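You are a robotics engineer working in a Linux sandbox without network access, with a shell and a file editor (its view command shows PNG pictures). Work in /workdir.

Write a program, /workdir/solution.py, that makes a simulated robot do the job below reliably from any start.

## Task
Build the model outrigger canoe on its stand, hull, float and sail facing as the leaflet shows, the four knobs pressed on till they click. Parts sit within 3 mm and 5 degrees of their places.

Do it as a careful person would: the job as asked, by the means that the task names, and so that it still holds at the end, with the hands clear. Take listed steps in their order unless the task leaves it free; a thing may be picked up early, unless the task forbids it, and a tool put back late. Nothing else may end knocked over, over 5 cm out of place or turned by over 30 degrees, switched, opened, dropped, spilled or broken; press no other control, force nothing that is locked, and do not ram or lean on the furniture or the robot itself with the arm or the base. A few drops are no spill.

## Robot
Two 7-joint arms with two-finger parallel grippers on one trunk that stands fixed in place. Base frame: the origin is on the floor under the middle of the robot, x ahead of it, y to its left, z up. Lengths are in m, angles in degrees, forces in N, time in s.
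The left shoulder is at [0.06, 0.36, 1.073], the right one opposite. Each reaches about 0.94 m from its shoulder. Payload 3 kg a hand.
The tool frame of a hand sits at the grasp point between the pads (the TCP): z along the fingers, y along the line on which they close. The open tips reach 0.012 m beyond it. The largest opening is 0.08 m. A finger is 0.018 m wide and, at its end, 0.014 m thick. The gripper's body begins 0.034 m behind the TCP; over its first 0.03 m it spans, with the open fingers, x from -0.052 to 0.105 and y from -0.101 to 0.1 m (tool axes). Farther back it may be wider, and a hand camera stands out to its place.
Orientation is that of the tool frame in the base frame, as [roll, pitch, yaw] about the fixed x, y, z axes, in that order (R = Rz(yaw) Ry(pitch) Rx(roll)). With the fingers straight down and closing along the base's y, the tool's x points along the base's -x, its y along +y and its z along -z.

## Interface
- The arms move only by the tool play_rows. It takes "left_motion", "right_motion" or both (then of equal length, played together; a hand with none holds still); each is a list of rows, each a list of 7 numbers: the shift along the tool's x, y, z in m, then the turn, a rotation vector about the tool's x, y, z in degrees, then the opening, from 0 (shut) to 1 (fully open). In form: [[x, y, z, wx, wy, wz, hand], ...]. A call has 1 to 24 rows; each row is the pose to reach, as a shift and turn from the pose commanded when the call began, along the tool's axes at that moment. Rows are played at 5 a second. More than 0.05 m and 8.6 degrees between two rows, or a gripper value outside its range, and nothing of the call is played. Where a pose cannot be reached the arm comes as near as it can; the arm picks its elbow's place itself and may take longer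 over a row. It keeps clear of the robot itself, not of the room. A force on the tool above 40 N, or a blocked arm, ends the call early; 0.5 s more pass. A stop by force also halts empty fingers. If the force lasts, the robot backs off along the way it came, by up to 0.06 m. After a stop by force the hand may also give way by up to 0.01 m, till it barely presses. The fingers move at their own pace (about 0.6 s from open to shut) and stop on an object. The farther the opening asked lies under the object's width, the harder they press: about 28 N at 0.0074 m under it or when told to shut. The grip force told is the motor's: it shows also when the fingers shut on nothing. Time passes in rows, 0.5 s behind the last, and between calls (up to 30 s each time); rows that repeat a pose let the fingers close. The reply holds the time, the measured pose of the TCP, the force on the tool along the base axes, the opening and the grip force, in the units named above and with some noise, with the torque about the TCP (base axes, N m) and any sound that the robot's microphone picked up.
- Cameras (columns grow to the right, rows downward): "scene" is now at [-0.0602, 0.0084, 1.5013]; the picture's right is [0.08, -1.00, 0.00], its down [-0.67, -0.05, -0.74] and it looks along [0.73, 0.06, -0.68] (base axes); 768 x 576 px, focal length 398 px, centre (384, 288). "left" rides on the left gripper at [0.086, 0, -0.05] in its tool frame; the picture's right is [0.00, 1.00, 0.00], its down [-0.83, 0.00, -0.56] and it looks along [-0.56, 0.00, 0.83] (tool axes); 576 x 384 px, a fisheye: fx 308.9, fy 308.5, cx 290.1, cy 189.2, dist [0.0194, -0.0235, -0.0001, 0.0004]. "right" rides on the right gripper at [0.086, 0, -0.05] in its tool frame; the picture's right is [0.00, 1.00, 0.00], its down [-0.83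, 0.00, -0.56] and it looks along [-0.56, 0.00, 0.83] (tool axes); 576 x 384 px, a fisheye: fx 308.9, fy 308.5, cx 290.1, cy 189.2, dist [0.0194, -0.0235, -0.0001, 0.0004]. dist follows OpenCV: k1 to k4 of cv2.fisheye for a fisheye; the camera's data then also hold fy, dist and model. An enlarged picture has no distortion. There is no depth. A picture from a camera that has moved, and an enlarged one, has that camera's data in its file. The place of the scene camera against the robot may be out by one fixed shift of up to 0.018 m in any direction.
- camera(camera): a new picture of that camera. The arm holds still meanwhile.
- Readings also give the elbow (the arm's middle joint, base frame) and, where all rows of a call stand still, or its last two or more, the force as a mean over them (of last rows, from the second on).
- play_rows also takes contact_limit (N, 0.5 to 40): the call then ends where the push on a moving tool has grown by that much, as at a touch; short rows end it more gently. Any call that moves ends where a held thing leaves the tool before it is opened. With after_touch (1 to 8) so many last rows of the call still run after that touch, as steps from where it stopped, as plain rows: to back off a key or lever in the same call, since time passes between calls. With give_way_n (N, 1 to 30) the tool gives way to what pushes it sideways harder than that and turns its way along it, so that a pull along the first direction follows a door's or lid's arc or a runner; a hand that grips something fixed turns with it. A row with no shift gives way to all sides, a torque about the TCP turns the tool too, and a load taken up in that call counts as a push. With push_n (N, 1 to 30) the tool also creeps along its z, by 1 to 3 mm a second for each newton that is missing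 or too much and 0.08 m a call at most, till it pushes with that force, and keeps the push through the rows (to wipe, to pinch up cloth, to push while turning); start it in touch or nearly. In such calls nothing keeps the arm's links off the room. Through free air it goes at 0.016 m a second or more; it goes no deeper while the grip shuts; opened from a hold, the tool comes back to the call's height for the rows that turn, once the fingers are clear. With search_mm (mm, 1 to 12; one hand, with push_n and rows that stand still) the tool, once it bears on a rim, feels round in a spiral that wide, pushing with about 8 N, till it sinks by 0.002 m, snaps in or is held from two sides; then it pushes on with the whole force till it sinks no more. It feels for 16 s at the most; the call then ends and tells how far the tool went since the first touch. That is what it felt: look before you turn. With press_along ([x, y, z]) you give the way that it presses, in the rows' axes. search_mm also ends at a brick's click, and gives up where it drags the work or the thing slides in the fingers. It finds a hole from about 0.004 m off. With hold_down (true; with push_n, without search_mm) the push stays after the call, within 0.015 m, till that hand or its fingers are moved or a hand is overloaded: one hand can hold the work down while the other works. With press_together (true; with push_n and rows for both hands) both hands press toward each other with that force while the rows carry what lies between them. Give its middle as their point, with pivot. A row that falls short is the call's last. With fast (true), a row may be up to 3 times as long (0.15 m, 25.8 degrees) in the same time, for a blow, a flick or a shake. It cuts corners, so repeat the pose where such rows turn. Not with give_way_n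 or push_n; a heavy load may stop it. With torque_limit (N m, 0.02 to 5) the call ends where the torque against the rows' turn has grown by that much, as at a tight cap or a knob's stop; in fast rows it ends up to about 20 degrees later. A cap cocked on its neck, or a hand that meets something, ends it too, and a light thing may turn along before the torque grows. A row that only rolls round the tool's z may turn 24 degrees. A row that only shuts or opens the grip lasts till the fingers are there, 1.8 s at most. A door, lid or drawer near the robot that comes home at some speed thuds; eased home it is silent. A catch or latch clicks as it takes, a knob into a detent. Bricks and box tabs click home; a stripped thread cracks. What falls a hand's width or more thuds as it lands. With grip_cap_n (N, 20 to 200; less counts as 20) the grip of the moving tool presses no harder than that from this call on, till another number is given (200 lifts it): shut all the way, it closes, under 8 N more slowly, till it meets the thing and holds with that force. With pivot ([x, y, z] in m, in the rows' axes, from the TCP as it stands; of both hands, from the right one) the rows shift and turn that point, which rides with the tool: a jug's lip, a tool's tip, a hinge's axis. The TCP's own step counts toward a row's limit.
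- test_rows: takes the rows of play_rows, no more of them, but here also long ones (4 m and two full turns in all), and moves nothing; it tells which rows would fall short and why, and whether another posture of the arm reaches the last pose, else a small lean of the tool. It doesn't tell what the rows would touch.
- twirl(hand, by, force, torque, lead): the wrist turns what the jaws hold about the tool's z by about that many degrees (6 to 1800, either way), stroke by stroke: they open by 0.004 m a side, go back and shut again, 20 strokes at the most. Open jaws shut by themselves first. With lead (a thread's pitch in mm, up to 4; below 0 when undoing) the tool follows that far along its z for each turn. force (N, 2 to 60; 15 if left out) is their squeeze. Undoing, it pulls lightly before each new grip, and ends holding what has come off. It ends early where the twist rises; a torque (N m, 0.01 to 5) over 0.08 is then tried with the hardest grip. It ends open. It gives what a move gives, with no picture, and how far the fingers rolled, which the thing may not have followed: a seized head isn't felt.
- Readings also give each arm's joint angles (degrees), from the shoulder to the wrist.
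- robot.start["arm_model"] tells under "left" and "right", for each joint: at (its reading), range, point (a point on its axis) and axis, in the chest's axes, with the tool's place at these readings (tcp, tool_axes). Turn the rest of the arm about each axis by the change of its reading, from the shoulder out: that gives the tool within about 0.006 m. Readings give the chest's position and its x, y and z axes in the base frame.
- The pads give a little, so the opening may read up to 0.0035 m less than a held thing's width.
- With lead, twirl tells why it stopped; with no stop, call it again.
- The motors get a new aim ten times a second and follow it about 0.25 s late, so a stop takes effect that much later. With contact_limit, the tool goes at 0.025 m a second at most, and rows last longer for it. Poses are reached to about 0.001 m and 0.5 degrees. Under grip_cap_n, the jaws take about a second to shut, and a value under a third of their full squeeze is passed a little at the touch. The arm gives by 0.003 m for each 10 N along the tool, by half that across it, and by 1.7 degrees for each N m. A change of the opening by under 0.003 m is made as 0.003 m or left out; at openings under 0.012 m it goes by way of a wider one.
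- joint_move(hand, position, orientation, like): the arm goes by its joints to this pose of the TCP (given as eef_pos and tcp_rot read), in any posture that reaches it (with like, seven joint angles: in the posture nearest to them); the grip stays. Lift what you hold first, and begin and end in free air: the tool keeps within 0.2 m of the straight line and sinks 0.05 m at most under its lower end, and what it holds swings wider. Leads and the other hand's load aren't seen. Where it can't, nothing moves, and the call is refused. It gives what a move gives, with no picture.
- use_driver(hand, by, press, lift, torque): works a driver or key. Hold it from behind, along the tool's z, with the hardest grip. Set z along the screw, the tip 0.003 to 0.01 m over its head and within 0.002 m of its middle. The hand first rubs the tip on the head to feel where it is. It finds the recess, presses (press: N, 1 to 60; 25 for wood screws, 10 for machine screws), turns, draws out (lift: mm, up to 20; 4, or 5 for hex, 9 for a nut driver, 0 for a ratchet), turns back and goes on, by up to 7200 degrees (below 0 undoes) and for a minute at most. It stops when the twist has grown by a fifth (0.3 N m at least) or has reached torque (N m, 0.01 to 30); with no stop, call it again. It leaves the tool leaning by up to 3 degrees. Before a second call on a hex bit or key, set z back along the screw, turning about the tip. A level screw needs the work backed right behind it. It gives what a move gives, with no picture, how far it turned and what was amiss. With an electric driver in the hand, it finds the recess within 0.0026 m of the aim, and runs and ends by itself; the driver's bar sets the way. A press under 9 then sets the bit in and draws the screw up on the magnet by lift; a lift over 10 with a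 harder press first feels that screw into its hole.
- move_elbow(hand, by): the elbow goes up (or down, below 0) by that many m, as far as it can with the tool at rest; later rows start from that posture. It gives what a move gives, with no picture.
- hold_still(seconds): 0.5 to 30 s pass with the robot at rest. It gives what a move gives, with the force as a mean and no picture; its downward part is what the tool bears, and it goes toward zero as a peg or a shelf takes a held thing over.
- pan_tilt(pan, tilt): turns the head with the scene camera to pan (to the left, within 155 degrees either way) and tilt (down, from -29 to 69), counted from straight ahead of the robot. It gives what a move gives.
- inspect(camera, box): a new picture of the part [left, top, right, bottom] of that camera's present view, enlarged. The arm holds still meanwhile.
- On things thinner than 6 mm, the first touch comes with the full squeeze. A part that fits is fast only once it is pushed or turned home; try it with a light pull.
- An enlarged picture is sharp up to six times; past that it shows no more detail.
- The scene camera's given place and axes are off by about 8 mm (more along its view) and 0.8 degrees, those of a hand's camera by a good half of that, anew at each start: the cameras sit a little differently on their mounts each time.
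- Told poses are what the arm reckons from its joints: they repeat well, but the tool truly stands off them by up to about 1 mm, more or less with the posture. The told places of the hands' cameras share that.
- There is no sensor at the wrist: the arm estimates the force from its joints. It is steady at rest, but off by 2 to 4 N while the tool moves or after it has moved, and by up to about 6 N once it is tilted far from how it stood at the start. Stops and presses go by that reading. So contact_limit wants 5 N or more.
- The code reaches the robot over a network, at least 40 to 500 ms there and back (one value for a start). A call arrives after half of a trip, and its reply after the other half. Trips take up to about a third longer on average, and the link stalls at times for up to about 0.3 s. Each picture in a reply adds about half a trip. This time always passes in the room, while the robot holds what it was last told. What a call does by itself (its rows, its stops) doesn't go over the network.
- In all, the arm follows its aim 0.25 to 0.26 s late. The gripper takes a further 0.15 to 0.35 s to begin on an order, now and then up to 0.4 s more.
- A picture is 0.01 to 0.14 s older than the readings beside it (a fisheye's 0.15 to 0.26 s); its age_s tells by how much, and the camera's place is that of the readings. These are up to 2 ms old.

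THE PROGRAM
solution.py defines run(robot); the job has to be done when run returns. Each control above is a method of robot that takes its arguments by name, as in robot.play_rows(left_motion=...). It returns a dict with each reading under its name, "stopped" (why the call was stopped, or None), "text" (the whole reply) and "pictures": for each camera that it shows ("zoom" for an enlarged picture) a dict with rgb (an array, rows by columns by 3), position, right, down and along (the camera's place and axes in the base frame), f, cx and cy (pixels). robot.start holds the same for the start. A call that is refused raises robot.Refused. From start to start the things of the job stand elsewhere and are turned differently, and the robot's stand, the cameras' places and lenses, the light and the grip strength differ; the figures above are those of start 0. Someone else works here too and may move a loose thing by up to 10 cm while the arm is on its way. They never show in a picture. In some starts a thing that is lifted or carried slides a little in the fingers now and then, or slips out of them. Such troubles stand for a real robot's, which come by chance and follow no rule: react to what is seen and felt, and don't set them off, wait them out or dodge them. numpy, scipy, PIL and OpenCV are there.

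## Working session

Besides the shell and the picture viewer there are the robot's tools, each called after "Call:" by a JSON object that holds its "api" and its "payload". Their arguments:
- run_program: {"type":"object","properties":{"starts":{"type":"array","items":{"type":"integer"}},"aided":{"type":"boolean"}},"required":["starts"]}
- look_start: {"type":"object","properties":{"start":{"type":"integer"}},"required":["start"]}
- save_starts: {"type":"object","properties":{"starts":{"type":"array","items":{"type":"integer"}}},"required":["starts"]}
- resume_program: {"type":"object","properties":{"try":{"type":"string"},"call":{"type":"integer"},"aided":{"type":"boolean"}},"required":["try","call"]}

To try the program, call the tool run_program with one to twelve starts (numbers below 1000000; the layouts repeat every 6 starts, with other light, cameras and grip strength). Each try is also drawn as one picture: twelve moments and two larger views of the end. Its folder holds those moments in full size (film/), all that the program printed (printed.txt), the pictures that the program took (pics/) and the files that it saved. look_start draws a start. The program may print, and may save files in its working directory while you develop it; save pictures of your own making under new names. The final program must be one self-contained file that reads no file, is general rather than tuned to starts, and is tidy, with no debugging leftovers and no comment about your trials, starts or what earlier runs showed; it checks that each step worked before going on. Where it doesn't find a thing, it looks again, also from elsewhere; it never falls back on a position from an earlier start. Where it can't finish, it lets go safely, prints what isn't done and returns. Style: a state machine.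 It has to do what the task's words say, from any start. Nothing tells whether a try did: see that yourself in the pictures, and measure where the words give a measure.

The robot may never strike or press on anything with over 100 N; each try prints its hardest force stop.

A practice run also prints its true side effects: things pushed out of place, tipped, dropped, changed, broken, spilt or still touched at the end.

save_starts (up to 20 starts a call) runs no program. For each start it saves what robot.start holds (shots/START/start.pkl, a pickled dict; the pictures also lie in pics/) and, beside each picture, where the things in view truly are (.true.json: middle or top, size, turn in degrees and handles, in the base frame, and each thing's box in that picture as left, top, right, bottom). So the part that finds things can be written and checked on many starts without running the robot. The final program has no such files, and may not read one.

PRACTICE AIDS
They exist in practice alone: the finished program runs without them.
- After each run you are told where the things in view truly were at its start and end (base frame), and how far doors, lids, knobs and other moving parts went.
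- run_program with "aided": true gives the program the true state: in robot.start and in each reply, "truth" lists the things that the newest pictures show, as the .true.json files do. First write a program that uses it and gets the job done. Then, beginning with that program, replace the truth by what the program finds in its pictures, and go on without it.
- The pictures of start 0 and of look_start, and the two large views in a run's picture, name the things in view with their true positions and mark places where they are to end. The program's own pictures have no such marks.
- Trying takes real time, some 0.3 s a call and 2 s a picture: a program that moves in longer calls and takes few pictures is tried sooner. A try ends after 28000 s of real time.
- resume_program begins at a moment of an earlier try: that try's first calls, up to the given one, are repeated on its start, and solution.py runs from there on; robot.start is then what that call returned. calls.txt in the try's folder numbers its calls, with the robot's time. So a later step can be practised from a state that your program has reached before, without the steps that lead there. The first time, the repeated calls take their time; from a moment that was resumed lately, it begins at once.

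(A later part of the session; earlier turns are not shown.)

```bash
cd /workdir; cat src/10_geometry.py src/20_shapes.py src/30_parts.py
```

```text
import itertools
from contextlib import suppress
from dataclasses import dataclass
from functools import cached_property

import cv2
import numpy as np
from scipy.spatial import ConvexHull, cKDTree
from scipy.spatial.transform import Rotation

MM = 0.001
DEG = np.pi / 180
UP = np.array([0.0, 0.0, 1.0])


# ---------------------------------------------------------------- geometry

def turn(axis, degrees):
    """Rotation matrix about the axis 'x', 'y' or 'z'."""
    return Rotation.from_euler(axis, degrees, degrees=True).as_matrix()


def frame(position=(0, 0, 0), rotation=np.eye(3)):
    pose = np.eye(4)
    pose[:3, :3], pose[:3, 3] = rotation, position
    return pose


def flat(x, y, z, yaw=0.0):
    return frame((x, y, z), turn('z', yaw))


def inverse(pose):
    return frame(-pose[:3, :3].T @ pose[:3, 3], pose[:3, :3].T)


def carry(pose, points):
    return np.asarray(points) @ pose[:3, :3].T + pose[:3, 3]


def carry_each(poses, points):
    return points @ poses[:, :3, :3].transpose(0, 2, 1) + poses[:, None, :3, 3]


def lowest(poses, points):
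    """Per pose: the height of the lowest of the points."""
    return (poses[:, 2, :3] @ points.T).min(1) + poses[:, 2, 3]


def shifted(pose, shift):
    return frame(pose[:3, 3] + shift, pose[:3, :3])


def raised(pose, height):
    return shifted(pose, UP * height)


def rotvec(rotation):
    return Rotation.from_matrix(rotation).as_rotvec()


def nudged(pose, step):
    """The pose shifted by step[:3] and turned about its own origin by step[3:]."""
    return frame(pose[:3, 3] + step[:3], Rotation.from_rotvec(step[3:]).as_matrix() @ pose[:3, :3])


def difference(pose, origin):
    """The step that nudges origin onto pose."""
    return np.r_[pose[:3, 3] - origin[:3, 3], rotvec(pose[:3, :3] @ origin[:3, :3].T)]


def apart(a, b):
    """Distance and angle (degrees) between two poses."""
    step = difference(a, b)
    return np.linalg.norm(step[:3]), np.linalg.norm(step[3:]) / DEG


def between(a, b, share):
    return nudged(a, difference(b, a) * share)


def yaw_of(pose):
    return np.arctan2(pose[1, 0], pose[0, 0]) / DEG


def level(pose, height):
    return flat(*pose[:2, 3], height, yaw_of(pose))


def lean_of(pose):
    return np.arccos(np.clip(pose[2, 2], -1, 1)) / DEG


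def unit(vectors):
    return vectors / (np.linalg.norm(vectors, axis=-1, keepdims=True) + 1e-12)


# ------------------------------------------------------------------ shapes

class Shape:
    """A rigid shape made of lofted solids and rims of holes. It is described in mm."""

    def __init__(self):
        self.blocks, self.quads, self.lines = [], [], []

    def loft(self, rings, colour, convex=True, crease=32, drawn=True):
        rings = np.array(rings, float) * MM
        ahead = np.roll(rings, -1, 1)
        centres = rings.mean(1, keepdims=True)
        sides = unit(np.cross(ahead[1:] - rings[:-1], rings[1:] - ahead[:-1]))
        outward = (rings + ahead) / 2 - centres
        sides *= np.sign(np.sum(sides * (outward[1:] + outward[:-1])))
        caps = []
        for end, inner in ((0, 1), (-1, -2)):
            normal = unit(np.cross(rings[end] - centres[end], ahead[end] - centres[end]).sum(0))
            normal *= np.sign(normal @ (centres[end] - centres[inner])[0])
            caps.append(np.broadcast_to(normal, (1, *rings.shape[1:])))
            self.quads += [(a, b, centres[end, 0], centres[end, 0]) for a, b in zip(rings[end], ahead[end])]
        self.quads += zip(*(c.reshape(-1, 3) for c in (rings[:-1], ahead[:-1], ahead[1:], rings[1:])))
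        faces = np.concatenate([caps[0], sides, caps[1]])
        solid = len(self.blocks)
        if drawn:
            self._add_lines(rings, ahead, faces[:-1], faces[1:], crease, solid)
            self._add_lines(rings[:-1], rings[1:], sides, np.roll(sides, 1, 1), crease, solid)
        pieces = [rings] if convex else [rings[i:i + 2] for i in range(len(rings) - 1)]
        self.blocks += [(piece.reshape(-1, 3), colour, solid) for piece in pieces]
        return solid

    def _add_lines(self, start, end, left, right, crease, solid):
        start, end, left, right = (a.reshape(-1, 3) for a in (start, end, left, right))
        sharp = np.sum(left * right, 1) <= np.cos(crease * DEG)
        self.lines.append(np.c_[start, end, left, right, sharp, np.full(len(start), solid)])

    def prism(self, outline, low, high, colour, **options):
        return self.loft([[(x, y, z) for x, y in outline] for z in (low, high)], colour, **options)

    def box(self, x, y, z, colour, **options):
        return self.prism(rectangle(x, y), *z, colour, **options)

    def bevelled(self, x, y, z, bevel, colour):
        def ring(inset, height):
            (x0, x1), (y0, y1), cut = np.add(x, (inset, -inset)), np.add(y, (inset, -inset)), bevel - 0.6 * inset
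            return at_height([(x0 + cut, y0), (x1 - cut, y0), (x1, y0 + cut), (x1, y1 - cut), (x1 - cut, y1),
                              (x0 + cut, y1), (x0, y1 - cut), (x0, y0 + cut)], height)

        rings = [ring(bevel, z[0]), ring(0, z[0] + bevel), ring(0, z[1] - bevel), ring(bevel, z[1])]
        return self.loft(rings, colour, crease=80)

    def lathe(self, x, y, profile, colour, sides=20, **options):
        return self.loft([[(a, b, z) for a, b in circle(x, y, r, sides)] for z, r in profile], colour, **options)

    def rim(self, ring, normal, solid):
        """The outline of a hole in a flat face."""
        ring = np.array(ring, float) * MM
        normals = np.broadcast_to(np.array(normal, float), ring.shape)
        self._add_lines(ring, np.roll(ring, -1, 0), normals, normals, 0, solid)

    def wire(self, start, end):
        """A bare edge that shows from every side."""
        self._add_lines(np.array(start) * MM, np.array(end) * MM, UP, -UP, 0, -2)

    def finish(self):
        pieces = []
        for line in itertools.chain(*self.lines):
            ends = np.linspace(line[0:3], line[3:6], 2 + int(np.linalg.norm(line[3:6] - line[0:3]) / (50 * MM)))
            pieces += [np.r_[start, end, line[6:]] for start, end in zip(ends, ends[1:])]
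        self.lines = np.reshape(pieces, (-1, 14))
        self.corners = np.concatenate([block[0] for block in self.blocks])
        self.low, self.high = self.corners.min(0), self.corners.max(0)
        self.middle = (self.low + self.high) / 2
        self.radius = np.linalg.norm(self.corners - self.middle, axis=1).max()
        self.planes = [np.unique(ConvexHull(block[0]).equations.round(5), axis=0) for block in self.blocks]
        return self

    @cached_property
    def cloud(self):
        """Points all over the surface, a few mm apart."""
        pitch, points = max(3 * MM, self.radius / 35), []
        for a, b, c, d in self.quads:
            u = np.linspace(0, 1, 2 + int(np.linalg.norm(b - a) / pitch))[:, None, None]
            v = np.linspace(0, 1, 2 + int(np.linalg.norm(d - a) / pitch))[None, :, None]
            points.append(((a + u * (b - a)) * (1 - v) + (d + u * (c - d)) * v).reshape(-1, 3))
        points = np.concatenate(points)
        return points[np.unique(np.round(points / (0.6 * pitch)), axis=0, return_index=True)[1]]

    @cached_property
    def paint(self):
        """Points spread through the shape, by colour; the main colour comes first."""
        random, groups = np.random.default_rng(0), {}
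        for (corners, colour, _), planes in zip(self.blocks, self.planes):
            points = random.uniform(corners.min(0), corners.max(0), (3000, 3))
            points = points[np.all(points @ planes[:, :3].T + planes[:, 3] < 0, 1)]
            groups.setdefault(colour, []).append((points, np.full(len(points), ConvexHull(corners).area / len(points))))
        paint = []
        for colour, parts in groups.items():
            points, area = (np.concatenate(part) for part in zip(*parts))
            share = 0.15 if paint else 1.15 - 0.15 * len(groups)
            paint.append((colour, random.choice(points, int(110 * share), p=area / area.sum())))
        return paint

    @cached_property
    def extremes(self):
        """The corners on which the shape can rest."""
        return self.corners[ConvexHull(self.corners).vertices]

    def contains(self, points):
        return np.any([np.all(points @ planes[:, :3].T + planes[:, 3] < 0, 1) for planes in self.planes], 0)

    def hides(self, eye, points, solids):
        """Which points lie behind this shape. A point isn't hidden by the solid that it belongs to."""
        rays = points - eye
        reach = 1 - 0.3 * MM / np.linalg.norm(rays, axis=1)
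        hidden = np.zeros(len(points), bool)
        for (corners, _, solid), planes in zip(self.blocks, self.planes):
            centre = corners.mean(0) - eye
            size = np.linalg.norm(corners - eye - centre, axis=1).max()
            near = np.linalg.norm(np.cross(unit(rays), centre), axis=1) < size
            index = np.flatnonzero(near & ~hidden & (solids != solid))
            rate = rays[index] @ planes[:, :3].T
            rate[np.abs(rate) < 1e-12] = 1e-12
            crossing = -(planes[:, :3] @ eye + planes[:, 3] + 0.03 * MM) / rate
            enter = np.where(rate < 0, crossing, 0).max(1, initial=0)
            leave = np.where(rate > 0, crossing, 1).min(1, initial=1)
            hidden[index] = enter < np.minimum(leave, reach[index])
        return hidden


def rectangle(x, y):
    return [(x[0], y[0]), (x[1], y[0]), (x[1], y[1]), (x[0], y[1])]


def circle(x, y, radius, sides=20):
    angles = np.arange(sides) * 2 * np.pi / sides
    return list(zip(x + radius * np.cos(angles), y + radius * np.sin(angles)))


def at_height(outline, z):
    return [(x, y, z) for x, y in outline]


def span(size, middle=0.0):
    return middle - size / 2, middle + size / 2


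# ------------------------------------------------- the kit and the gripper (mm)

DECK, PIN_X, PEG_X, SEAT_X, STEP_X = 46, 58, 122, 85, 24
PLATE, KEEL, CRADLE, HULL_Y, FLOAT_Y = 16, 16, 17, 45.4, -50.5


def stand_shape():
    shape = Shape()
    shape.loft([at_height(rectangle(span(260 - bevel), span(160 - bevel)), z)
                for z, bevel in ((0, 0), (PLATE - 1.5, 0), (PLATE, 3.2))], 'grey', crease=50)
    for y, inner, outer in ((45.8, (103.2, 24.1), (112, 34.5)), (-50.2, (83, 21.7), (92, 32.7))):
        cradle = shape.box(span(outer[0]), span(outer[1], y), (PLATE, 21.8), 'grey')
        shape.rim(at_height(rectangle(span(inner[0]), span(inner[1], y)), 21.8), UP, cradle)
    return shape.finish()


def add_pin(shape, x):
    shape.lathe(x, 0, [(DECK, 3.05), (62, 3.05), (64, 1.75)], 'tan', crease=50)


def hull_shape():
    shape, deck = Shape(), 45.5
    stations = [(100, 24.2, 7), (125, 22, 9.6), (145, 17.45, 13.6), (165, 11.6, 21.9), (185, 4.2, 35.4)]
    stations = [(-x, width, bottom) for x, width, bottom in stations[::-1]] + stations
    angles = np.linspace(0, np.pi, 13)
    section = list(zip(np.sign(np.cos(angles)) * np.abs(np.cos(angles)) ** 0.62, np.abs(np.sin(angles)) ** 0.62))
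    body = shape.loft([[(x, width * a, deck - (deck - bottom) * b) for a, b in section]
                       for x, width, bottom in stations], 'brown', crease=45)
    for x in ((-94.5, -75.7), (75.7, 94.5), (-50.5, 8), (40, 50.5)):
        shape.rim(at_height(rectangle(x, span(31.8)), deck), UP, body)
    shape.rim(at_height(rectangle(span(10.8, STEP_X), span(10.8)), deck), UP, body)
    shape.box((8, 40), span(31.8), (40, deck - 0.2), 'red', drawn=False)
    shape.box(span(99.7), span(21.4), (0, KEEL), 'brown')
    for side in (-1, 1):
        shape.box(span(20, side * 122.2), span(8), (deck, 56.4), 'tan')
        add_pin(shape, side * PIN_X)
    return shape.finish()


def float_shape():
    shape = Shape()
    stations = [(-125.3, 3.4, 21.8), (-109.2, 7.9, 20.3), (-89.2, 11.3, 19), (-70, 12.1, 18.9), (70, 12.1, 18.9),
                (88.7, 11.4, 20.8), (107.9, 8.1, 27.8), (125.3, 3.5, 38.6)]
    rings = np.array([[(x, y, z + rise) for y, rise in circle(0, 0, radius, 12)] for x, radius, z in stations])
    body = shape.loft(rings, 'tan', convex=False, crease=50)
    shape.blocks[-2:] = [(corners, 'red', solid) for corners, _, solid in shape.blocks[-2:]]
    shape.rim(rings[5], unit(rings[5] + np.roll(rings[5], -1, 0) - 2 * rings[5].mean(0)), body)
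    shape.box(span(79.8), span(19.4), (0, KEEL), 'tan')
    for side in (-1, 1):
        post = circle(side * PIN_X, 0, 6)
        shape.loft([[(x, y, 31 - y * y / 22) for x, y in post], at_height(post, DECK)], 'tan')
        add_pin(shape, side * PIN_X)
    return shape.finish()


def cover_shape():
    shape = Shape()
    side = [(-48, 20.9), (-36, 20.55), (-15, 18), (10, 12.35), (34.2, 5)]
    plate = shape.prism(side + [(x, -y) for x, y in side[::-1]], 0, 11.4, 'yellow')
    slot = rectangle(span(21.2, -26), span(9))
    shape.rim(at_height(slot, 11.4), UP, plate)
    mirrored = [(x, -y) for x, y in side]
    walls = [side[:3] + slot[2:], mirrored[:3] + slot[:2], [side[0], mirrored[0], slot[0], slot[3]],
             side[2:] + mirrored[2:]]
    shape.blocks = [(np.array(at_height(wall, 0) + at_height(wall, 11.4)) * MM, 'yellow', plate) for wall in walls]
    prow = [((13.1, 11.4), (33.9, 1.9)), ((28.5, 21.5), (44.85, 20)), ((35.65, 40.8), (48.3, 39.7)),
            ((42.7, 46.1), (42.8, 46))]
    shape.loft([[(a[0], -3.9, a[1]), (b[0], -3.9, b[1]), (b[0], 3.9, b[1]), (a[0], 3.9, a[1])] for a, b in prow],
               'yellow', convex=False)
    return shape.finish()


def seat_shape():
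    shape = Shape()
    plate = shape.bevelled(span(22.3), span(47.8), (10.6, 18.3), 0.6, 'teal')
    shape.rim(at_height(rectangle(span(21.7), span(47.2)), 18), UP, plate)
    shape.bevelled(span(18), span(30.5), (0, 11.2), 0.6, 'teal')
    return shape.finish()


def boom_shape():
    shape = Shape()
    bar = shape.box(span(145.1), span(13.9), (0.1, 9.7), 'brown')
    for x in (-47.9, 47.9):
        shape.rim(at_height(circle(x, 0, 3.75), 9.7), UP, bar)
        shape.rim(at_height(circle(x, 0, 3.75), 0.1), -UP, bar)
    return shape.finish()


def knob_shape():
    shape = Shape()
    body = shape.lathe(0, 0, [(0, 8), (11.7, 8), (14.85, 5.1)], 'red')
    shape.rim(at_height(circle(0, 0, 3.2), 0), -UP, body)
    return shape.finish()


def holder_shape():
    shape = Shape()
    shape.box(span(69.6), span(69.6), (0, 6.4), 'brown')
    block = shape.box(span(50), span(50), (6.4, 32), 'brown')
    shape.rim(at_height(rectangle(span(11.1), span(11.1)), 32), UP, block)
    return shape.finish()


def mast(top, crease):
    shape = Shape()
    shape.bevelled(span(9.9), span(9.9), (0, 25), 0.6, 'tan')
    shape.lathe(0, 0, [(25, 5.95)] + top, 'tan', sides=16, crease=crease)
    return shape


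def sail_shape():
    shape = mast([(222.7, 6), (223.7, 5)], 50)
    ribs = [(-5.8, 62, 193.3), (-35.5, 73, 168.9), (-53.1, 82, 162.3), (-65.8, 93, 157), (-94.2, 121, 168),
            (-117.5, 163, 198.5), (-123.5, 200.5, 203.2)]
    shape.loft([[(x, -1, low), (x, 1, low), (x, 1, high), (x, -1, high)] for x, low, high in ribs], 'tan', convex=False)
    return shape.finish()


def leaflet_shape():
    shape = Shape()
    shape.loft([[(x, -96, 0), (x, 96, 0), (x, 38, 265)] for x in (-210, 210)], 'grey')
    shape.box(span(420), (-112, -100), (0, 0.2), 'table', drawn=False)
    return shape.finish()


SHAPES = dict(stand=stand_shape(), hull=hull_shape(), float=float_shape(), cover=cover_shape(), seat=seat_shape(),
              boom=boom_shape(), knob=knob_shape(), holder=holder_shape(), sail=sail_shape(), leaflet=leaflet_shape(),
              foot=mast([(55, 5.95)], 100).finish())


CAMERA_MOUNT = frame((0.086, 0, -0.0486), turn('y', -34.3) @ turn('z', 90))
FINGER_EDGES = [((6.22, 1.5, 12.39), (7.6, 12, 11.57)), ((8.96, 1, -4.71), (9, 8.5, -4.85)),
                ((-8.96, 1, -4.71), (-9, 7.5, -4.85)), ((9.16, 9.51, 7.95), (9.52, 9.44, -6.1)),
                ((9.44, 14.28, 8.01), (9.63, 14.35, -6.09)), ((9.73, 16.67, -7.13), (11.12, 25.06, -21.78)),
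                ((-8.7, 9.09, -7.32), (-9.46, 15.53, -18.63))]


def finger_edges(width):
    """The straight edges of the fingers that the hand's own camera sees, in the tool frame."""
    shape = Shape()
    shape.box(span(40), span(200), (-100, -60), 'grey', drawn=False)
    for side, ends in itertools.product((-1, 1), FINGER_EDGES):
        shape.wire(*((x, side * (y + width / MM / 2), z) for x, y, z in ends))
    return shape.finish()


def gripper_cover(width):
    """What the gripper hides from its own camera, with a small margin."""
    shape, gap = Shape(), width / MM / 2
    for side in (-1, 1):
        for sections in (((11.5, 9.5, -0.5, 15), (-5, 10, -0.5, 16)), ((-5, 10.5, 7, 17), (-36, 14, 12, 36))):
            shape.loft([at_height(rectangle((-x, x), (side * (gap + near), side * (gap + far))), z)
                        for z, x, near, far in sections], 'grey', drawn=False)
    shape.box(span(45), span(204), (-100, -34), 'grey', drawn=False)
    return shape.finish()
```

```bash
cd /workdir; cat src/40_fit.py src/50_arms.py
```

```text
# ----------------------------------------------------- fitting shapes to edges

DIRECTIONS = 12

# A colour is a curve of (log red/green, log green/blue, width), counted from the tint of the table top.
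COLOURS = dict(table=[(-0.16, -0.22, 0.06), (0.01, 0.01, 0.05)],
               grey=[(0.11, 0.07, 0.05), (0.25, 0.25, 0.08)],
               brown=[(0.22, 0.12, 0.06), (0.45, 0.3, 0.1), (0.65, 0.55, 0.14), (0.9, 1.1, 0.22)],
               tan=[(0.22, 0.28, 0.06), (0.4, 0.66, 0.09)],
               yellow=[(0.27, 0.55, 0.08), (0.36, 1.0, 0.11), (0.4, 2.5, 0.2)],
               red=[(0.4, 0.05, 0.06), (1.0, 0.17, 0.14), (2.0, 0.4, 0.3)],
               teal=[(-0.22, 0.1, 0.1), (-0.7, 0.03, 0.2), (-2.0, 0.05, 0.3)])
ALIKE = dict(tan=('tan', 'brown', 'yellow'), brown=('brown', 'tan', 'red'), yellow=('yellow', 'tan'), red=('red',),
             teal=('teal',))


class View:
    """An undistorted picture and the pose of its camera (x right, y down, z along)."""

    def __init__(self, picture, pose, covers=(), balance=0j):
        self.rgb, self.f, self.pose, self.covers = picture['rgb'], picture['f'], pose, list(covers)
        self.balance = balance
        self.centre = np.array([picture['cx'], picture['cy']]) - 0.5
        self.size = np.array(self.rgb.shape[1::-1])
        soft = np.sqrt(cv2.GaussianBlur(self.rgb.astype(np.float32), (0, 0), 0.9) + 4)
        self.features = soft @ np.array([[0.5, 1.2, 0.6], [0.5, -1.2, 0.6], [0.5, 0, -1.2]], np.float32)
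        self._gradients = [cv2.Sobel(self.features, cv2.CV_32F, *axis) / 8 for axis in ((1, 0), (0, 1))]
        self.grain = 0.03 + 3 * np.median(np.linalg.norm(self._gradients[0][::4, ::4], axis=2))
        self._edges = {}

    def project(self, points):
        local = (points - self.pose[:3, 3]) @ self.pose[:3, :3]
        return self.centre + self.f * local[..., :2] / np.maximum(local[..., 2:], 1e-3)

    def scale(self, point):
        """Pixels per metre at this point."""
        return self.f / max((point - self.pose[:3, 3]) @ self.pose[:3, 2], 0.03)

    def onto_height(self, pixels, z):
        local = (np.atleast_2d(pixels) - self.centre) / self.f
        rays = np.c_[local, np.ones(len(local))] @ self.pose[:3, :3].T
        return self.pose[:3, 3] + rays * (z - self.pose[2, 3]) / np.minimum(rays[:, 2:], -1e-3)

    def inside(self, pixels, margin=3):
        return np.all((pixels > margin) & (pixels < self.size - 1 - margin), -1)

    def at(self, pixels):
        """Row and column of the nearest pixels."""
        whole = np.clip(np.rint(pixels), 0, self.size - 1).astype(np.intp)
        return whole[..., 1], whole[..., 0]

    def hidden(self, points, scene, owner=None, solids=None):
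        """Which points lie behind one of the (shape, pose) pairs; solids belong to the pair owner."""
        eye, none = self.pose[:3, 3], np.full(len(points), -1)
        hidden = np.zeros(len(points), bool)
        rays = unit(points - eye)
        for pair in scene + self.covers:
            shape, back = pair[0], inverse(pair[1])
            off_ray = np.linalg.norm(np.cross(rays, carry(pair[1], shape.middle) - eye), axis=1)
            index = np.flatnonzero((off_ray < shape.radius) & ~hidden)
            if len(index):
                own = solids if pair is owner else none
                hidden[index] = shape.hides(carry(back, eye), carry(back, points[index]), own[index])
        return hidden

    def silhouette(self, scene, colours=COLOURS):
        mask = np.zeros(self.rgb.shape[:2], np.uint8)
        for shape, pose in scene:
            for corners in (corners for corners, colour, _ in shape.blocks if colour in colours):
                pixels = np.clip(self.project(carry(pose, corners)), -1e4, 1e4)
                cv2.fillConvexPoly(mask, cv2.convexHull(np.rint(pixels).astype(np.int32)), 1)
        return mask

    def tints(self):
        """Each pixel's tint as a complex number; a red that is burnt out counts a little more."""
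        red, green, blue = np.log(cv2.GaussianBlur(self.rgb.astype(np.float32), (0, 0), 0.7) + 6).transpose(2, 0, 1)
        burnt = np.clip((red - np.log(235)) * 1.5, 0, 1) * np.clip((green - blue) * 4, 0, 1)
        return (red - green + burnt) + 1j * (green - blue)

    def tint_at(self, points):
        """The middle tint of those points that the view shows."""
        pixels = self.project(points)
        tints = self.tints()[self.at(pixels[self.inside(pixels)])]
        return np.median(tints.real) + 1j * np.median(tints.imag)

    @cached_property
    def colours(self):
        """A mask for each colour."""
        tints, masks = self.tints() - np.complex64(self.balance), {}
        for name, curve in COLOURS.items():
            masks[name] = np.zeros(tints.shape, bool)
            for (x0, y0, width0), (x1, y1, width1) in zip(curve, curve[1:]):
                start, way = complex(x0, y0), complex(x1 - x0, y1 - y0)
                share = np.clip(((tints - start) / way).real, 0, 1)
                masks[name] |= np.abs(tints - start - share * way) < width0 + share * (width1 - width0)
        return masks

    def edges(self, blur):
        """Per direction across an edge: how near each pixel is to such an edge (0 to 1)."""
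        if 0 not in self._edges:
            gx, gy = self._gradients
            xx, xy, yy = (np.einsum('ijk,ijk->ij', a, b) for a, b in ((gx, gx), (gx, gy), (gy, gy)))
            power, across = xx + yy, np.arctan2(2 * xy, xx - yy) / 2
            grid = np.indices(power.shape, np.float32)[::-1].transpose(1, 2, 0)
            step = np.dstack([np.cos(across), np.sin(across)])
            sides = [cv2.remap(power, grid + side * step, None, cv2.INTER_LINEAR) for side in (-1, 1)]
            clear = (power >= np.maximum(*sides)) * power / (power + np.float32(2 * self.grain) ** 2)
            self._edges[0] = [clear * np.cos(across - np.float32(i * np.pi / DIRECTIONS)) ** 16
                              for i in range(DIRECTIONS)]
        if blur not in self._edges:
            self._edges[blur] = np.stack([np.tanh(cv2.GaussianBlur(layer, (0, 0), blur) * np.float32(3 * blur))
                                          for layer in self._edges[0]])
        return self._edges[blur]


class Outline:
    """Points on those edges of one shape that a view shows."""

    def __init__(self, view, shape, pose, scene, spacing=5):
        self.view, self.pose = view, pose
        lines = shape.lines
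        eye = carry(inverse(pose), view.pose[:3, 3])
        toward = unit(eye - (lines[:, 0:3] + lines[:, 3:6]) / 2)
        left, right = (np.sum(lines[:, i:i + 3] * toward, 1) for i in (6, 9))
        shown = (left * right < 0) | ((lines[:, 12] > 0) & (np.maximum(left, right) > 0.1))
        ends = view.project(carry(pose, lines[:, :6].reshape(-1, 2, 3)))
        length = np.linalg.norm(ends[:, 1] - ends[:, 0], axis=1)
        counts = np.where(shown & (length > 0.7) & (length < 6000), np.maximum(1, length // spacing), 0).astype(int)
        line = np.repeat(np.arange(len(lines)), counts)
        share = (np.arange(len(line)) - np.repeat(np.cumsum(counts) - counts, counts) + 0.5) / counts[line]
        local = lines[line, 0:3] + share[:, None] * (lines[line, 3:6] - lines[line, 0:3])
        points = carry(pose, local)
        keep = view.inside(view.project(points))
        own = (shape, pose)
        keep[keep] = ~view.hidden(points[keep], scene + [own], own, lines[line[keep], 13])
        self.line, self.share, self.local, self.points = line[keep], share[keep], local[keep], points[keep]
        self.weight = np.minimum(1, length / np.maximum(counts, 1) / spacing)[self.line]
        self.pixels = view.project(self.points)
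        self.along = unit(ends[self.line, 1] - ends[self.line, 0])
        self.normal = self.along[:, ::-1] * [1, -1]

    def __len__(self):
        return len(self.line)

    def scores(self, pixels, blur):
        """How well each set of pixels, taken for these points, lies on edges of the right direction."""
        angle = np.arctan2(self.normal[:, 1], self.normal[:, 0])
        direction = np.rint(angle / np.pi * DIRECTIONS).astype(int) % DIRECTIONS
        return self.view.edges(blur)[(direction, *self.view.at(pixels))] @ self.weight / (self.weight.sum() + 1e-9)

    def peaks(self, reach):
        """Per point and step across its edge: the offset of a contrast peak there, and how clear it is."""
        steps = np.arange(-reach - 2, reach + 2.25, 0.5)
        across = self.pixels[:, None] + steps[None, :, None] * self.normal[:, None]
        profile = 0
        for slide in (-2, 0, 2):
            grid = (across + slide * (self.along * self.weight[:, None])[:, None]).astype(np.float32)
            profile = profile + cv2.remap(self.view.features, grid, None, cv2.INTER_LINEAR,
                                          borderMode=cv2.BORDER_REPLICATE)
        contrast = np.linalg.norm(profile[:, 4:] - profile[:, :-4], axis=2) / 6
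        before, here, after = contrast[:, :-2], contrast[:, 1:-1], contrast[:, 2:]
        peak = (here > before) & (here >= after)
        fine = 0.25 * (after - before) / np.maximum(2 * here - before - after, 1e-6)
        return steps[3:-3] + np.clip(fine, -0.25, 0.25), peak * here ** 2 / (here ** 2 + self.view.grain ** 2)

    def slopes(self):
        """How a nudge of the pose moves each point across its edge, in pixels."""
        view = self.view
        local = (self.points - view.pose[:3, 3]) @ view.pose[:3, :3]
        depth = local[:, 2:]
        by_shift = np.c_[self.normal, -np.sum(self.normal * local[:, :2], 1, keepdims=True) / depth]
        by_shift = (view.f * by_shift / depth) @ view.pose[:3, :3].T
        return np.c_[by_shift, np.cross(self.points - self.pose[:3, 3], by_shift)]


@dataclass
class Fit:
    """Quality is the share of the outline that lies on edges; proof is that share of the points that fix the pose."""
    pose: np.ndarray
    quality: float = 0.0
    proof: float = 0.0
    points: float = 0.0
    colour: float = 0.0
    surprise: float = 0.0

    @property
    def merit(self):
        return 0.6 * self.quality + 0.4 * self.proof + 0.3 * self.colour - 0.005 * self.surprise


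def spread_of(mm, degrees, axes=np.eye(3), lever=np.zeros(3)):
    """Covariance of a nudge, from deviations along and about the axes; the turn's centre lies at -lever."""
    mix = np.kron(np.eye(2), axes)
    mix[:3, 3:] = np.cross(axes.T, lever).T
    return mix @ np.diag(np.r_[np.ones(3) * mm * MM, np.ones(3) * degrees * DEG] ** 2) @ mix.T


def sift(view, shape, pose, spread, scene, count=3):
    """The few most promising poses within the spread, by ever finer random trials."""
    outline = Outline(view, shape, pose, scene, 4)
    if len(outline) > 250:
        outline = Outline(view, shape, pose, scene, len(outline) / 50)
    if len(outline) < 6:
        return [pose]
    random, root = np.random.default_rng(0), np.linalg.cholesky(spread + 1e-14 * np.eye(6))
    stride = np.percentile(np.linalg.norm(outline.slopes() @ root, axis=1), 80)
    arms, kept = outline.points - pose[:3, 3], np.zeros((1, 6))
    for share, trials in ((1.2, 4000), (0.3, 250), (0.1, 120)):
        draws = (kept[:, None] + share * random.normal(size=(len(kept), trials, 6))).reshape(-1, 6)
        draws = np.r_[kept, draws]
        steps = draws @ root.T
        turned = arms @ Rotation.from_rotvec(steps[:, 3:]).as_matrix().transpose(0, 2, 1)
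        blur = float(np.clip(2 ** np.rint(np.log2(share * stride / 5 + 1e-3)), 1, 8))
        scores = outline.scores(view.project(turned + (pose[:3, 3] + steps[:, :3])[:, None]), blur)
        scores = scores - 0.002 * np.sum(draws ** 2, 1)
        moves, best = steps @ outline.slopes().T, []
        while len(best) < (8 if share > 0.1 else count) and scores.max() > -1:
            best.append(scores.argmax())
            scores[np.abs(moves - moves[best[-1]]).mean(1) < 1.5 * blur] = -1
        kept = draws[best]
    return [nudged(pose, step) for step in kept @ root.T]


def refine(sightings, pose, expected, spread, scene):
    """Least squares on the edges that (view, shape) pairs show of one pose, which is expected within the spread."""
    known = np.linalg.inv(spread)
    for widths in ((3.0, 2.5, 2.0, 1.6), (1.6, 1.3, 1.0, 1.0)):
        outlines = [Outline(view, shape, pose, scene) for view, shape in sightings]
        outlines = [outline for outline in outlines if len(outline)]
        if sum(map(len, outlines)) < 6:
            return Fit(expected)
        offsets, clear = (np.concatenate(part) for part in zip(*(outline.peaks(9) for outline in outlines)))
        slopes = np.concatenate([outline.slopes() for outline in outlines])
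        weight = np.concatenate([outline.weight for outline in outlines])
        company = np.concatenate([np.bincount(outline.line)[outline.line] for outline in outlines])
        rounding = 0.12 * MM * np.linalg.norm(slopes[:, :3], axis=1)
        noise = 0.5 + (company + 3) * rounding ** 2
        off, step = difference(pose, expected), np.zeros(6)
        for width in widths:
            misses = (offsets - (slopes @ step)[:, None]) / np.hypot(width, 1.5 * rounding)[:, None]
            pull = clear * np.exp(-0.5 * misses ** 2)
            total = pull.sum(1)
            trust = weight * total / (total + 0.15) / noise
            target = np.sum(pull * offsets, 1) / (total + 1e-9)
            step = np.linalg.solve(slopes.T @ (slopes * trust[:, None]) + known, slopes.T @ (trust * target) - known @ off)
        pose = nudged(pose, step)
    weighted = slopes * (weight / noise)[:, None]
    leverage = np.sum(slopes @ np.linalg.inv(slopes.T @ weighted + known) * weighted, 1)
    off, match = difference(pose, expected), pull.max(1)
    return Fit(pose, match @ weight / weight.sum(), match @ leverage / leverage.sum(), weight.sum(), 0, off @ known @ off)


def locate(view, shape, expected, spread, scene):
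    """The best fit of a shape that is expected at a pose, within the spread."""
    fits = [refine([(view, shape)], pose, expected, spread, scene)
            for pose in [expected] + sift(view, shape, expected, spread, scene)]
    for fit in fits:
        fit.colour = colour_match(view, shape, fit.pose, scene)
    return max(fits, key=lambda fit: fit.merit)


def colour_votes(view, colour, blind):
    """Per pixel: for (1) or against (below 0) a thing of this colour; a pixel that is blind has no say."""
    votes = np.where(view.colours[colour], 1, np.where(view.colours['table'], -1, -0.3)).astype(np.float32)
    votes[blind] = votes[[0, -1]] = votes[:, [0, -1]] = 0
    return votes


def colour_match(view, shape, pose, scene):
    """The mean vote on those parts of the shape that are in sight; less where few of them are."""
    votes = []
    for colour, points in shape.paint:
        points = carry(pose, points)
        pixels = view.project(points)
        seen = view.inside(pixels) & ~view.hidden(points, scene)
        votes += list(colour_votes(view, colour, [])[view.at(pixels[seen])])
    return float(np.sum(votes)) / max(len(votes), 35)


# ---------------------------------------------------------------- the arms

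FINGERS_DOWN = np.diag([-1.0, 1.0, -1.0])
FULL_OPENING = 0.08
BALL = 0.068
NEAR_FLIP = 10 * DEG
# Plans keep the elbow from stretching, the wrist from flipping over, and each hand's y off the other arm's base.
EASY_RANGES = [(-360, 360)] * 3 + [(28, 360), (-109, 109), (-360, 360), (-360, 360)]
LANES = dict(left=(-0.2, np.inf), right=(-np.inf, 0.34))


class Trouble(Exception):
    """Something didn't go as planned; the state machine decides what follows."""


class Bumped(Trouble):
    pass


class Refusal(Trouble):
    pass


class Dropped(Trouble):
    pass


class Lost(Trouble):
    pass


def tool_pose(position, yaw=0.0, tilt=0.0):
    """Fingers down. At yaw 0 the camera is on the robot's side and looks ahead; a tilt lifts the camera."""
    return frame(position, turn('z', yaw) @ FINGERS_DOWN @ turn('y', tilt))


def heading(poses):
    """The turn of a tool about the vertical, in radians."""
    upright = poses[..., :3, :3] @ FINGERS_DOWN
    return np.arctan2(upright[..., 1, 0] - upright[..., 0, 1], upright[..., 0, 0] + upright[..., 1, 1])


class Arm:
    """Kinematics of one arm, for many postures at once."""

    def __init__(self, start, side):
        model, chest = start['arm_model'][side], frame(start['chest position'], np.array(start['chest axes']).T)
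        self.home, self.limits = np.radians(model['at']), np.radians(model['range'])
        self.limits, self.lane = np.clip(self.limits, *np.radians(EASY_RANGES).T[..., None]), LANES[side]
        self.points, self.axes = carry(chest, model['point']), unit(np.array(model['axis']) @ chest[:3, :3].T)
        self.tool = chest @ frame(model['tcp'], Rotation.from_matrix(np.array(model['tool_axes']).T).as_matrix())

    def forward(self, joints):
        """Tool poses, and a point on each joint's axis with its direction."""
        poses, points, axes = np.tile(np.eye(4), (len(joints), 1, 1)), [], []
        for point, axis, angles in zip(self.points, self.axes, (joints - self.home).T):
            points.append(poses[:, :3, :3] @ point + poses[:, :3, 3])
            axes.append(poses[:, :3, :3] @ axis)
            poses[:, :3, :3] = poses[:, :3, :3] @ Rotation.from_rotvec(np.outer(angles, axis)).as_matrix()
            poses[:, :3, 3] = points[-1] - poses[:, :3, :3] @ point
        return poses @ self.tool, np.stack(points, 1), np.stack(axes, 1)

    def bearing(self, poses):
        reach = poses[..., :2, 3] - self.points[0, :2]
        return np.arctan2(reach[..., 1], reach[..., 0])

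    def twist(self, poses):
        """The turn of the tool against the arm's plane, within the range of the last joint."""
        offset = heading(self.tool) - self.bearing(self.tool)
        middle = offset + np.sign(self.axes[6, 2]) * (self.limits[6].mean() - self.home[6])
        return middle + (heading(poses) - self.bearing(poses) - middle + np.pi) % (2 * np.pi) - np.pi

    def solve(self, poses):
        """Joint angles with the elbow up, and whether they reach the poses, off their limits and off the other arm."""
        joints = np.tile([0, 0.3, 0, 1.7, 0, self.home[5], 0.0], (len(poses), 1))
        joints[:, 0] = self.bearing(poses) * np.sign(self.axes[0, 2])
        joints[:, 6] = self.home[6] + np.sign(self.axes[6, 2]) * (self.twist(poses) - self.twist(self.tool))
        for _ in range(25):
            reached, points, axes = self.forward(joints)
            error = np.c_[poses[:, :3, 3] - reached[:, :3, 3],
                          0.3 * rotvec(poses[:, :3, :3] @ reached[:, :3, :3].transpose(0, 2, 1))]
            slopes = np.concatenate([np.cross(axes, reached[:, None, :3, 3] - points), 0.3 * axes], 2)
            slopes[:, 2] = 0
            step = slopes @ np.linalg.solve(slopes.transpose(0, 2, 1) @ slopes + 1e-4 * np.eye(6), error[..., None])
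            step = step[..., 0] / np.maximum(1, np.abs(step).max(1) / 0.4)
            joints = np.clip(joints + step, self.limits[:, 0] + 4 * DEG, self.limits[:, 1] - 4 * DEG)
        in_lane = (self.lane[0] < poses[:, 1, 3]) & (poses[:, 1, 3] < self.lane[1])
        return joints, in_lane & (np.linalg.norm(error, axis=1) < 0.3 * MM)

    def balls(self, joints):
        """Centres of balls that stand for the elbow, the forearm and the wrist."""
        tools, points, axes = self.forward(joints)
        elbow, wrist = points[:, 3], points[:, 5]
        balls = [elbow + share * (wrist - elbow) for share in (0, 0.2, 0.4, 0.6, 0.8)]
        balls += [wrist + side * 0.06 * axes[:, 5] for side in (-1, 0, 1)]
        return np.stack(balls + [tools[:, :3, 3] - back * tools[:, :3, 2] for back in (0.16, 0.23)], 1)

    def line(self, start, end, stride=0.03):
        """Poses on the straight way to the end, turning the way round that the wrist allows."""
        yaws = [self.twist(pose) + self.bearing(pose) for pose in (start, end)]
        leans = [frame(pose[:3, 3], turn('z', -yaw / DEG) @ pose[:3, :3]) for pose, yaw in zip((start, end), yaws)]
        distance, angle = apart(*leans)
        count = int(max(distance / stride, (angle + abs(yaws[1] - yaws[0]) / DEG) / 7.5)) + 1
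        poses = []
        for share in np.arange(1, count + 1) / count:
            lean = between(*leans, share)
            poses.append(frame(lean[:3, 3], turn('z', np.interp(share, (0, 1), yaws) / DEG) @ lean[:3, :3]))
        return poses


class Hand:
    """One arm with its gripper and camera."""

    def __init__(self, robot, side, readings):
        self.robot, self.side, self.readings = robot, side, readings
        self.arm, self.mount, self.trust = Arm(robot.start, side), CAMERA_MOUNT, 0.4
        self.lens, self.balance = robot.start['pictures'][side], 0j
        self.opening, self.load = min(self.width, FULL_OPENING), None

    @property
    def pose(self):
        rotation = Rotation.from_euler('xyz', self.readings[self.side + '_tcp_rot'], degrees=True)
        return frame(self.readings[self.side + '_eef_pos'], rotation.as_matrix())

    @property
    def width(self):
        return self.readings[self.side + '_grip_width']

    @property
    def joints(self):
        return np.radians(self.readings[self.side + '_joint angles'])

    @property
    def force(self):
        return np.array(self.readings[self.side + '_ft_force'])

    def call(self, name, **arguments):
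        try:
            reply = getattr(self.robot, name)(**arguments)
        except self.robot.Refused as refusal:
            raise Refusal(f'{name} was refused: {refusal}')
        self.readings.update(reply)
        if self.load:
            self.load.thing.pose = self.pose @ self.load.in_tool
            if self.load.is_gone(self.width):
                raise Dropped(f'the {self.load.thing.kind} left the {self.side} hand')
        return reply

    def play(self, poses, **options):
        """One call of rows through the poses; it returns the reply."""
        back = inverse(self.pose)
        rows = [[*map(float, difference(back @ pose, np.eye(4)) * [1, 1, 1, 1 / DEG, 1 / DEG, 1 / DEG]),
                 float(self.opening / FULL_OPENING)] for pose in poses]
        return self.call('play_rows', **{self.side + '_motion': rows}, **options)

    def move(self, *waypoints, stride=0.03, roomy=False):
        """Go through the waypoints in free air; where the arm is stopped, it goes back a little."""
        poses = [self.pose]
        for waypoint in waypoints:
            if not np.allclose(waypoint, poses[-1]):
                poses += self.arm.line(poses[-1], waypoint, stride)
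        while len(poses) > 1:
            swung = [pose[:3, 2] @ poses[0][:3, 2] < np.cos(20 * DEG) for pose in poses[:int(min(0.25 / stride, 20))]]
            last = min((swung + [True]).index(True), len(poses) - 1)
            lead_in = self.arm.line(self.pose, poses[1], stride + 2 * MM)[:-1][:2]
            stopped = self.play(lead_in + poses[1:last + 1])['stopped']
            if stopped or apart(self.pose, poses[last])[0] > 0.012:
                reached = np.argmin([np.abs(pose - self.pose).sum() for pose in poses[:last + 1]])
                self.play(self.arm.line(self.pose, poses[max(reached - 3, 0)], stride)[:6])
                raise Bumped(f'the {self.side} arm was stopped: {stopped or "it fell short"}')
            if roomy and abs(self.joints[2]) > 15 * DEG:
                self.straighten()
            poses = poses[last:]

    def swing(self, pose, like):
        """Go to the pose by the joints, in about this posture."""
        orientation = Rotation.from_matrix(pose[:3, :3]).as_euler('xyz', degrees=True)
        with suppress(Refusal):
            self.call('joint_move', hand=self.side, position=pose[:3, 3].tolist(), orientation=orientation.tolist(),
                      like=np.degrees(like).tolist())

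    def straighten(self):
        """Long moves let the elbow stray sideways. This puts it back on top, by steps, for the tool dips in each."""
        pose, steps = self.pose, int(abs(self.joints[2]) / (19 * DEG)) + 1
        joints, reached = self.arm.solve(pose[None])
        for like in np.linspace(self.joints, joints[0], steps + 1)[1:] if reached[0] else []:
            self.swing(pose, like)

    def sink(self, drop):
        """Go straight down by small rows; it returns by how much the tool falls short."""
        target = raised(self.pose, -drop)
        if self.play(self.arm.line(self.pose, target, 2 * MM))['stopped']:
            raise Bumped(f'the {self.side} hand met something hard')
        return self.pose[2, 3] - target[2, 3]

    def touch_down(self, drop):
        """Go straight down, but no farther than to a touch."""
        self.play(self.arm.line(self.pose, raised(self.pose, -drop), 2 * MM), contact_limit=8)

    def hop(self, shift):
        """Shift by a little hop, for the arm is most exact at the end of a move straight down."""
        target = shifted(self.pose, shift)
        self.play([raised(target, rise * MM) for rise in (4, 6, 6, 4, 2, 0)])

    def press(self, limit):
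        """Press down by steps till a click is heard or the force has reached the limit, then ease off.

        The arm bows outward under load, so each step also steers the fingertips back over the spot.
        """
        spot, rest, pushed, clicked = self.pose[:2, 3], self.force[2], np.zeros(3), False
        while not clicked and self.force[2] - min(rest, 0) < limit and pushed[2] > -0.035:
            step = np.r_[0.8 * (spot - self.pose[:2, 3]), -2 * MM]
            reply = self.play([shifted(self.pose, step)])
            pushed += step
            clicked = any(sound in reply['text'] for sound in ('snap', 'click'))
            if reply['stopped']:
                return clicked
        self.play([shifted(self.pose, -pushed * share) for share in (0.2, 0.4, 0.6, 0.8, 1)])
        return clicked

    def grip(self, opening):
        self.opening = float(np.clip(opening, 0, FULL_OPENING))
        self.play([self.pose] * 2)

    def look(self, points, margin=0.08, detail=3):
        """An enlarged picture of the hand's camera that takes in the points, with at most so many pixels a mm."""
        self.call('hold_still', seconds=0.5)
        local = carry(inverse(self.pose @ self.mount), points)
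        slopes = np.clip(local[:, :2] / np.maximum(local[:, 2:], 0.01), (-1.0, -1.3), (1.0, 0.75))
        middle = np.clip((slopes.min(0) + slopes.max(0)) / 2, -0.6, 0.6)
        half = max(np.abs(slopes - middle).max() + margin, 0.16)
        ends = middle + [[-half, 0], [half, 0]]
        radius = np.linalg.norm(ends, axis=1, keepdims=True) + 1e-9
        (left, v0), (right, v1) = self.lens['f'] * ends * np.arctan(radius) / radius + (self.lens['cx'], self.lens['cy'])
        rows, columns = self.lens['rgb'].shape[:2]
        row = np.clip((v0 + v1) / 2, 10, rows - 10)
        box = [max(left, 0), row - 10, min(right, columns), row + 10]
        picture = self.call('inspect', camera=self.side, box=[int(round(edge)) for edge in box])['pictures']['zoom']
        shrink = min(1, detail / MM * max(np.median(local[:, 2]), 0.08) / picture['f'])
        size = np.rint(np.array(picture['rgb'].shape[1::-1]) * shrink).astype(int)
        picture = dict({key: picture[key] * size[0] / picture['rgb'].shape[1] for key in ('f', 'cx', 'cy')},
                       rgb=cv2.resize(picture['rgb'], tuple(size), interpolation=cv2.INTER_AREA))
        return View(picture, self.pose @ self.mount, [(gripper_cover(self.width), self.pose)], self.balance)

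    def calibrate(self):
        """Find how the camera sits on its mount, from the edges of the fingers at two openings."""
        sightings, spread = [], spread_of(4, 0.35, lever=-CAMERA_MOUNT[:3, 3])
        for opening in (FULL_OPENING, 0.02):
            self.grip(opening)
            shape = finger_edges(self.width)
            view = self.look(carry(self.pose, shape.lines[:, :3]), margin=0.15, detail=20)
            view.pose, view.covers = CAMERA_MOUNT, []
            sightings.append((view, shape))
        fits = [refine(sightings, locate(*sighting, np.eye(4), spread, []).pose, np.eye(4), spread, [])
                for sighting in sightings]
        fit = max(fits, key=lambda fit: fit.quality)
        if fit.quality > self.trust:
            self.mount, self.trust = inverse(fit.pose) @ CAMERA_MOUNT, fit.quality
```

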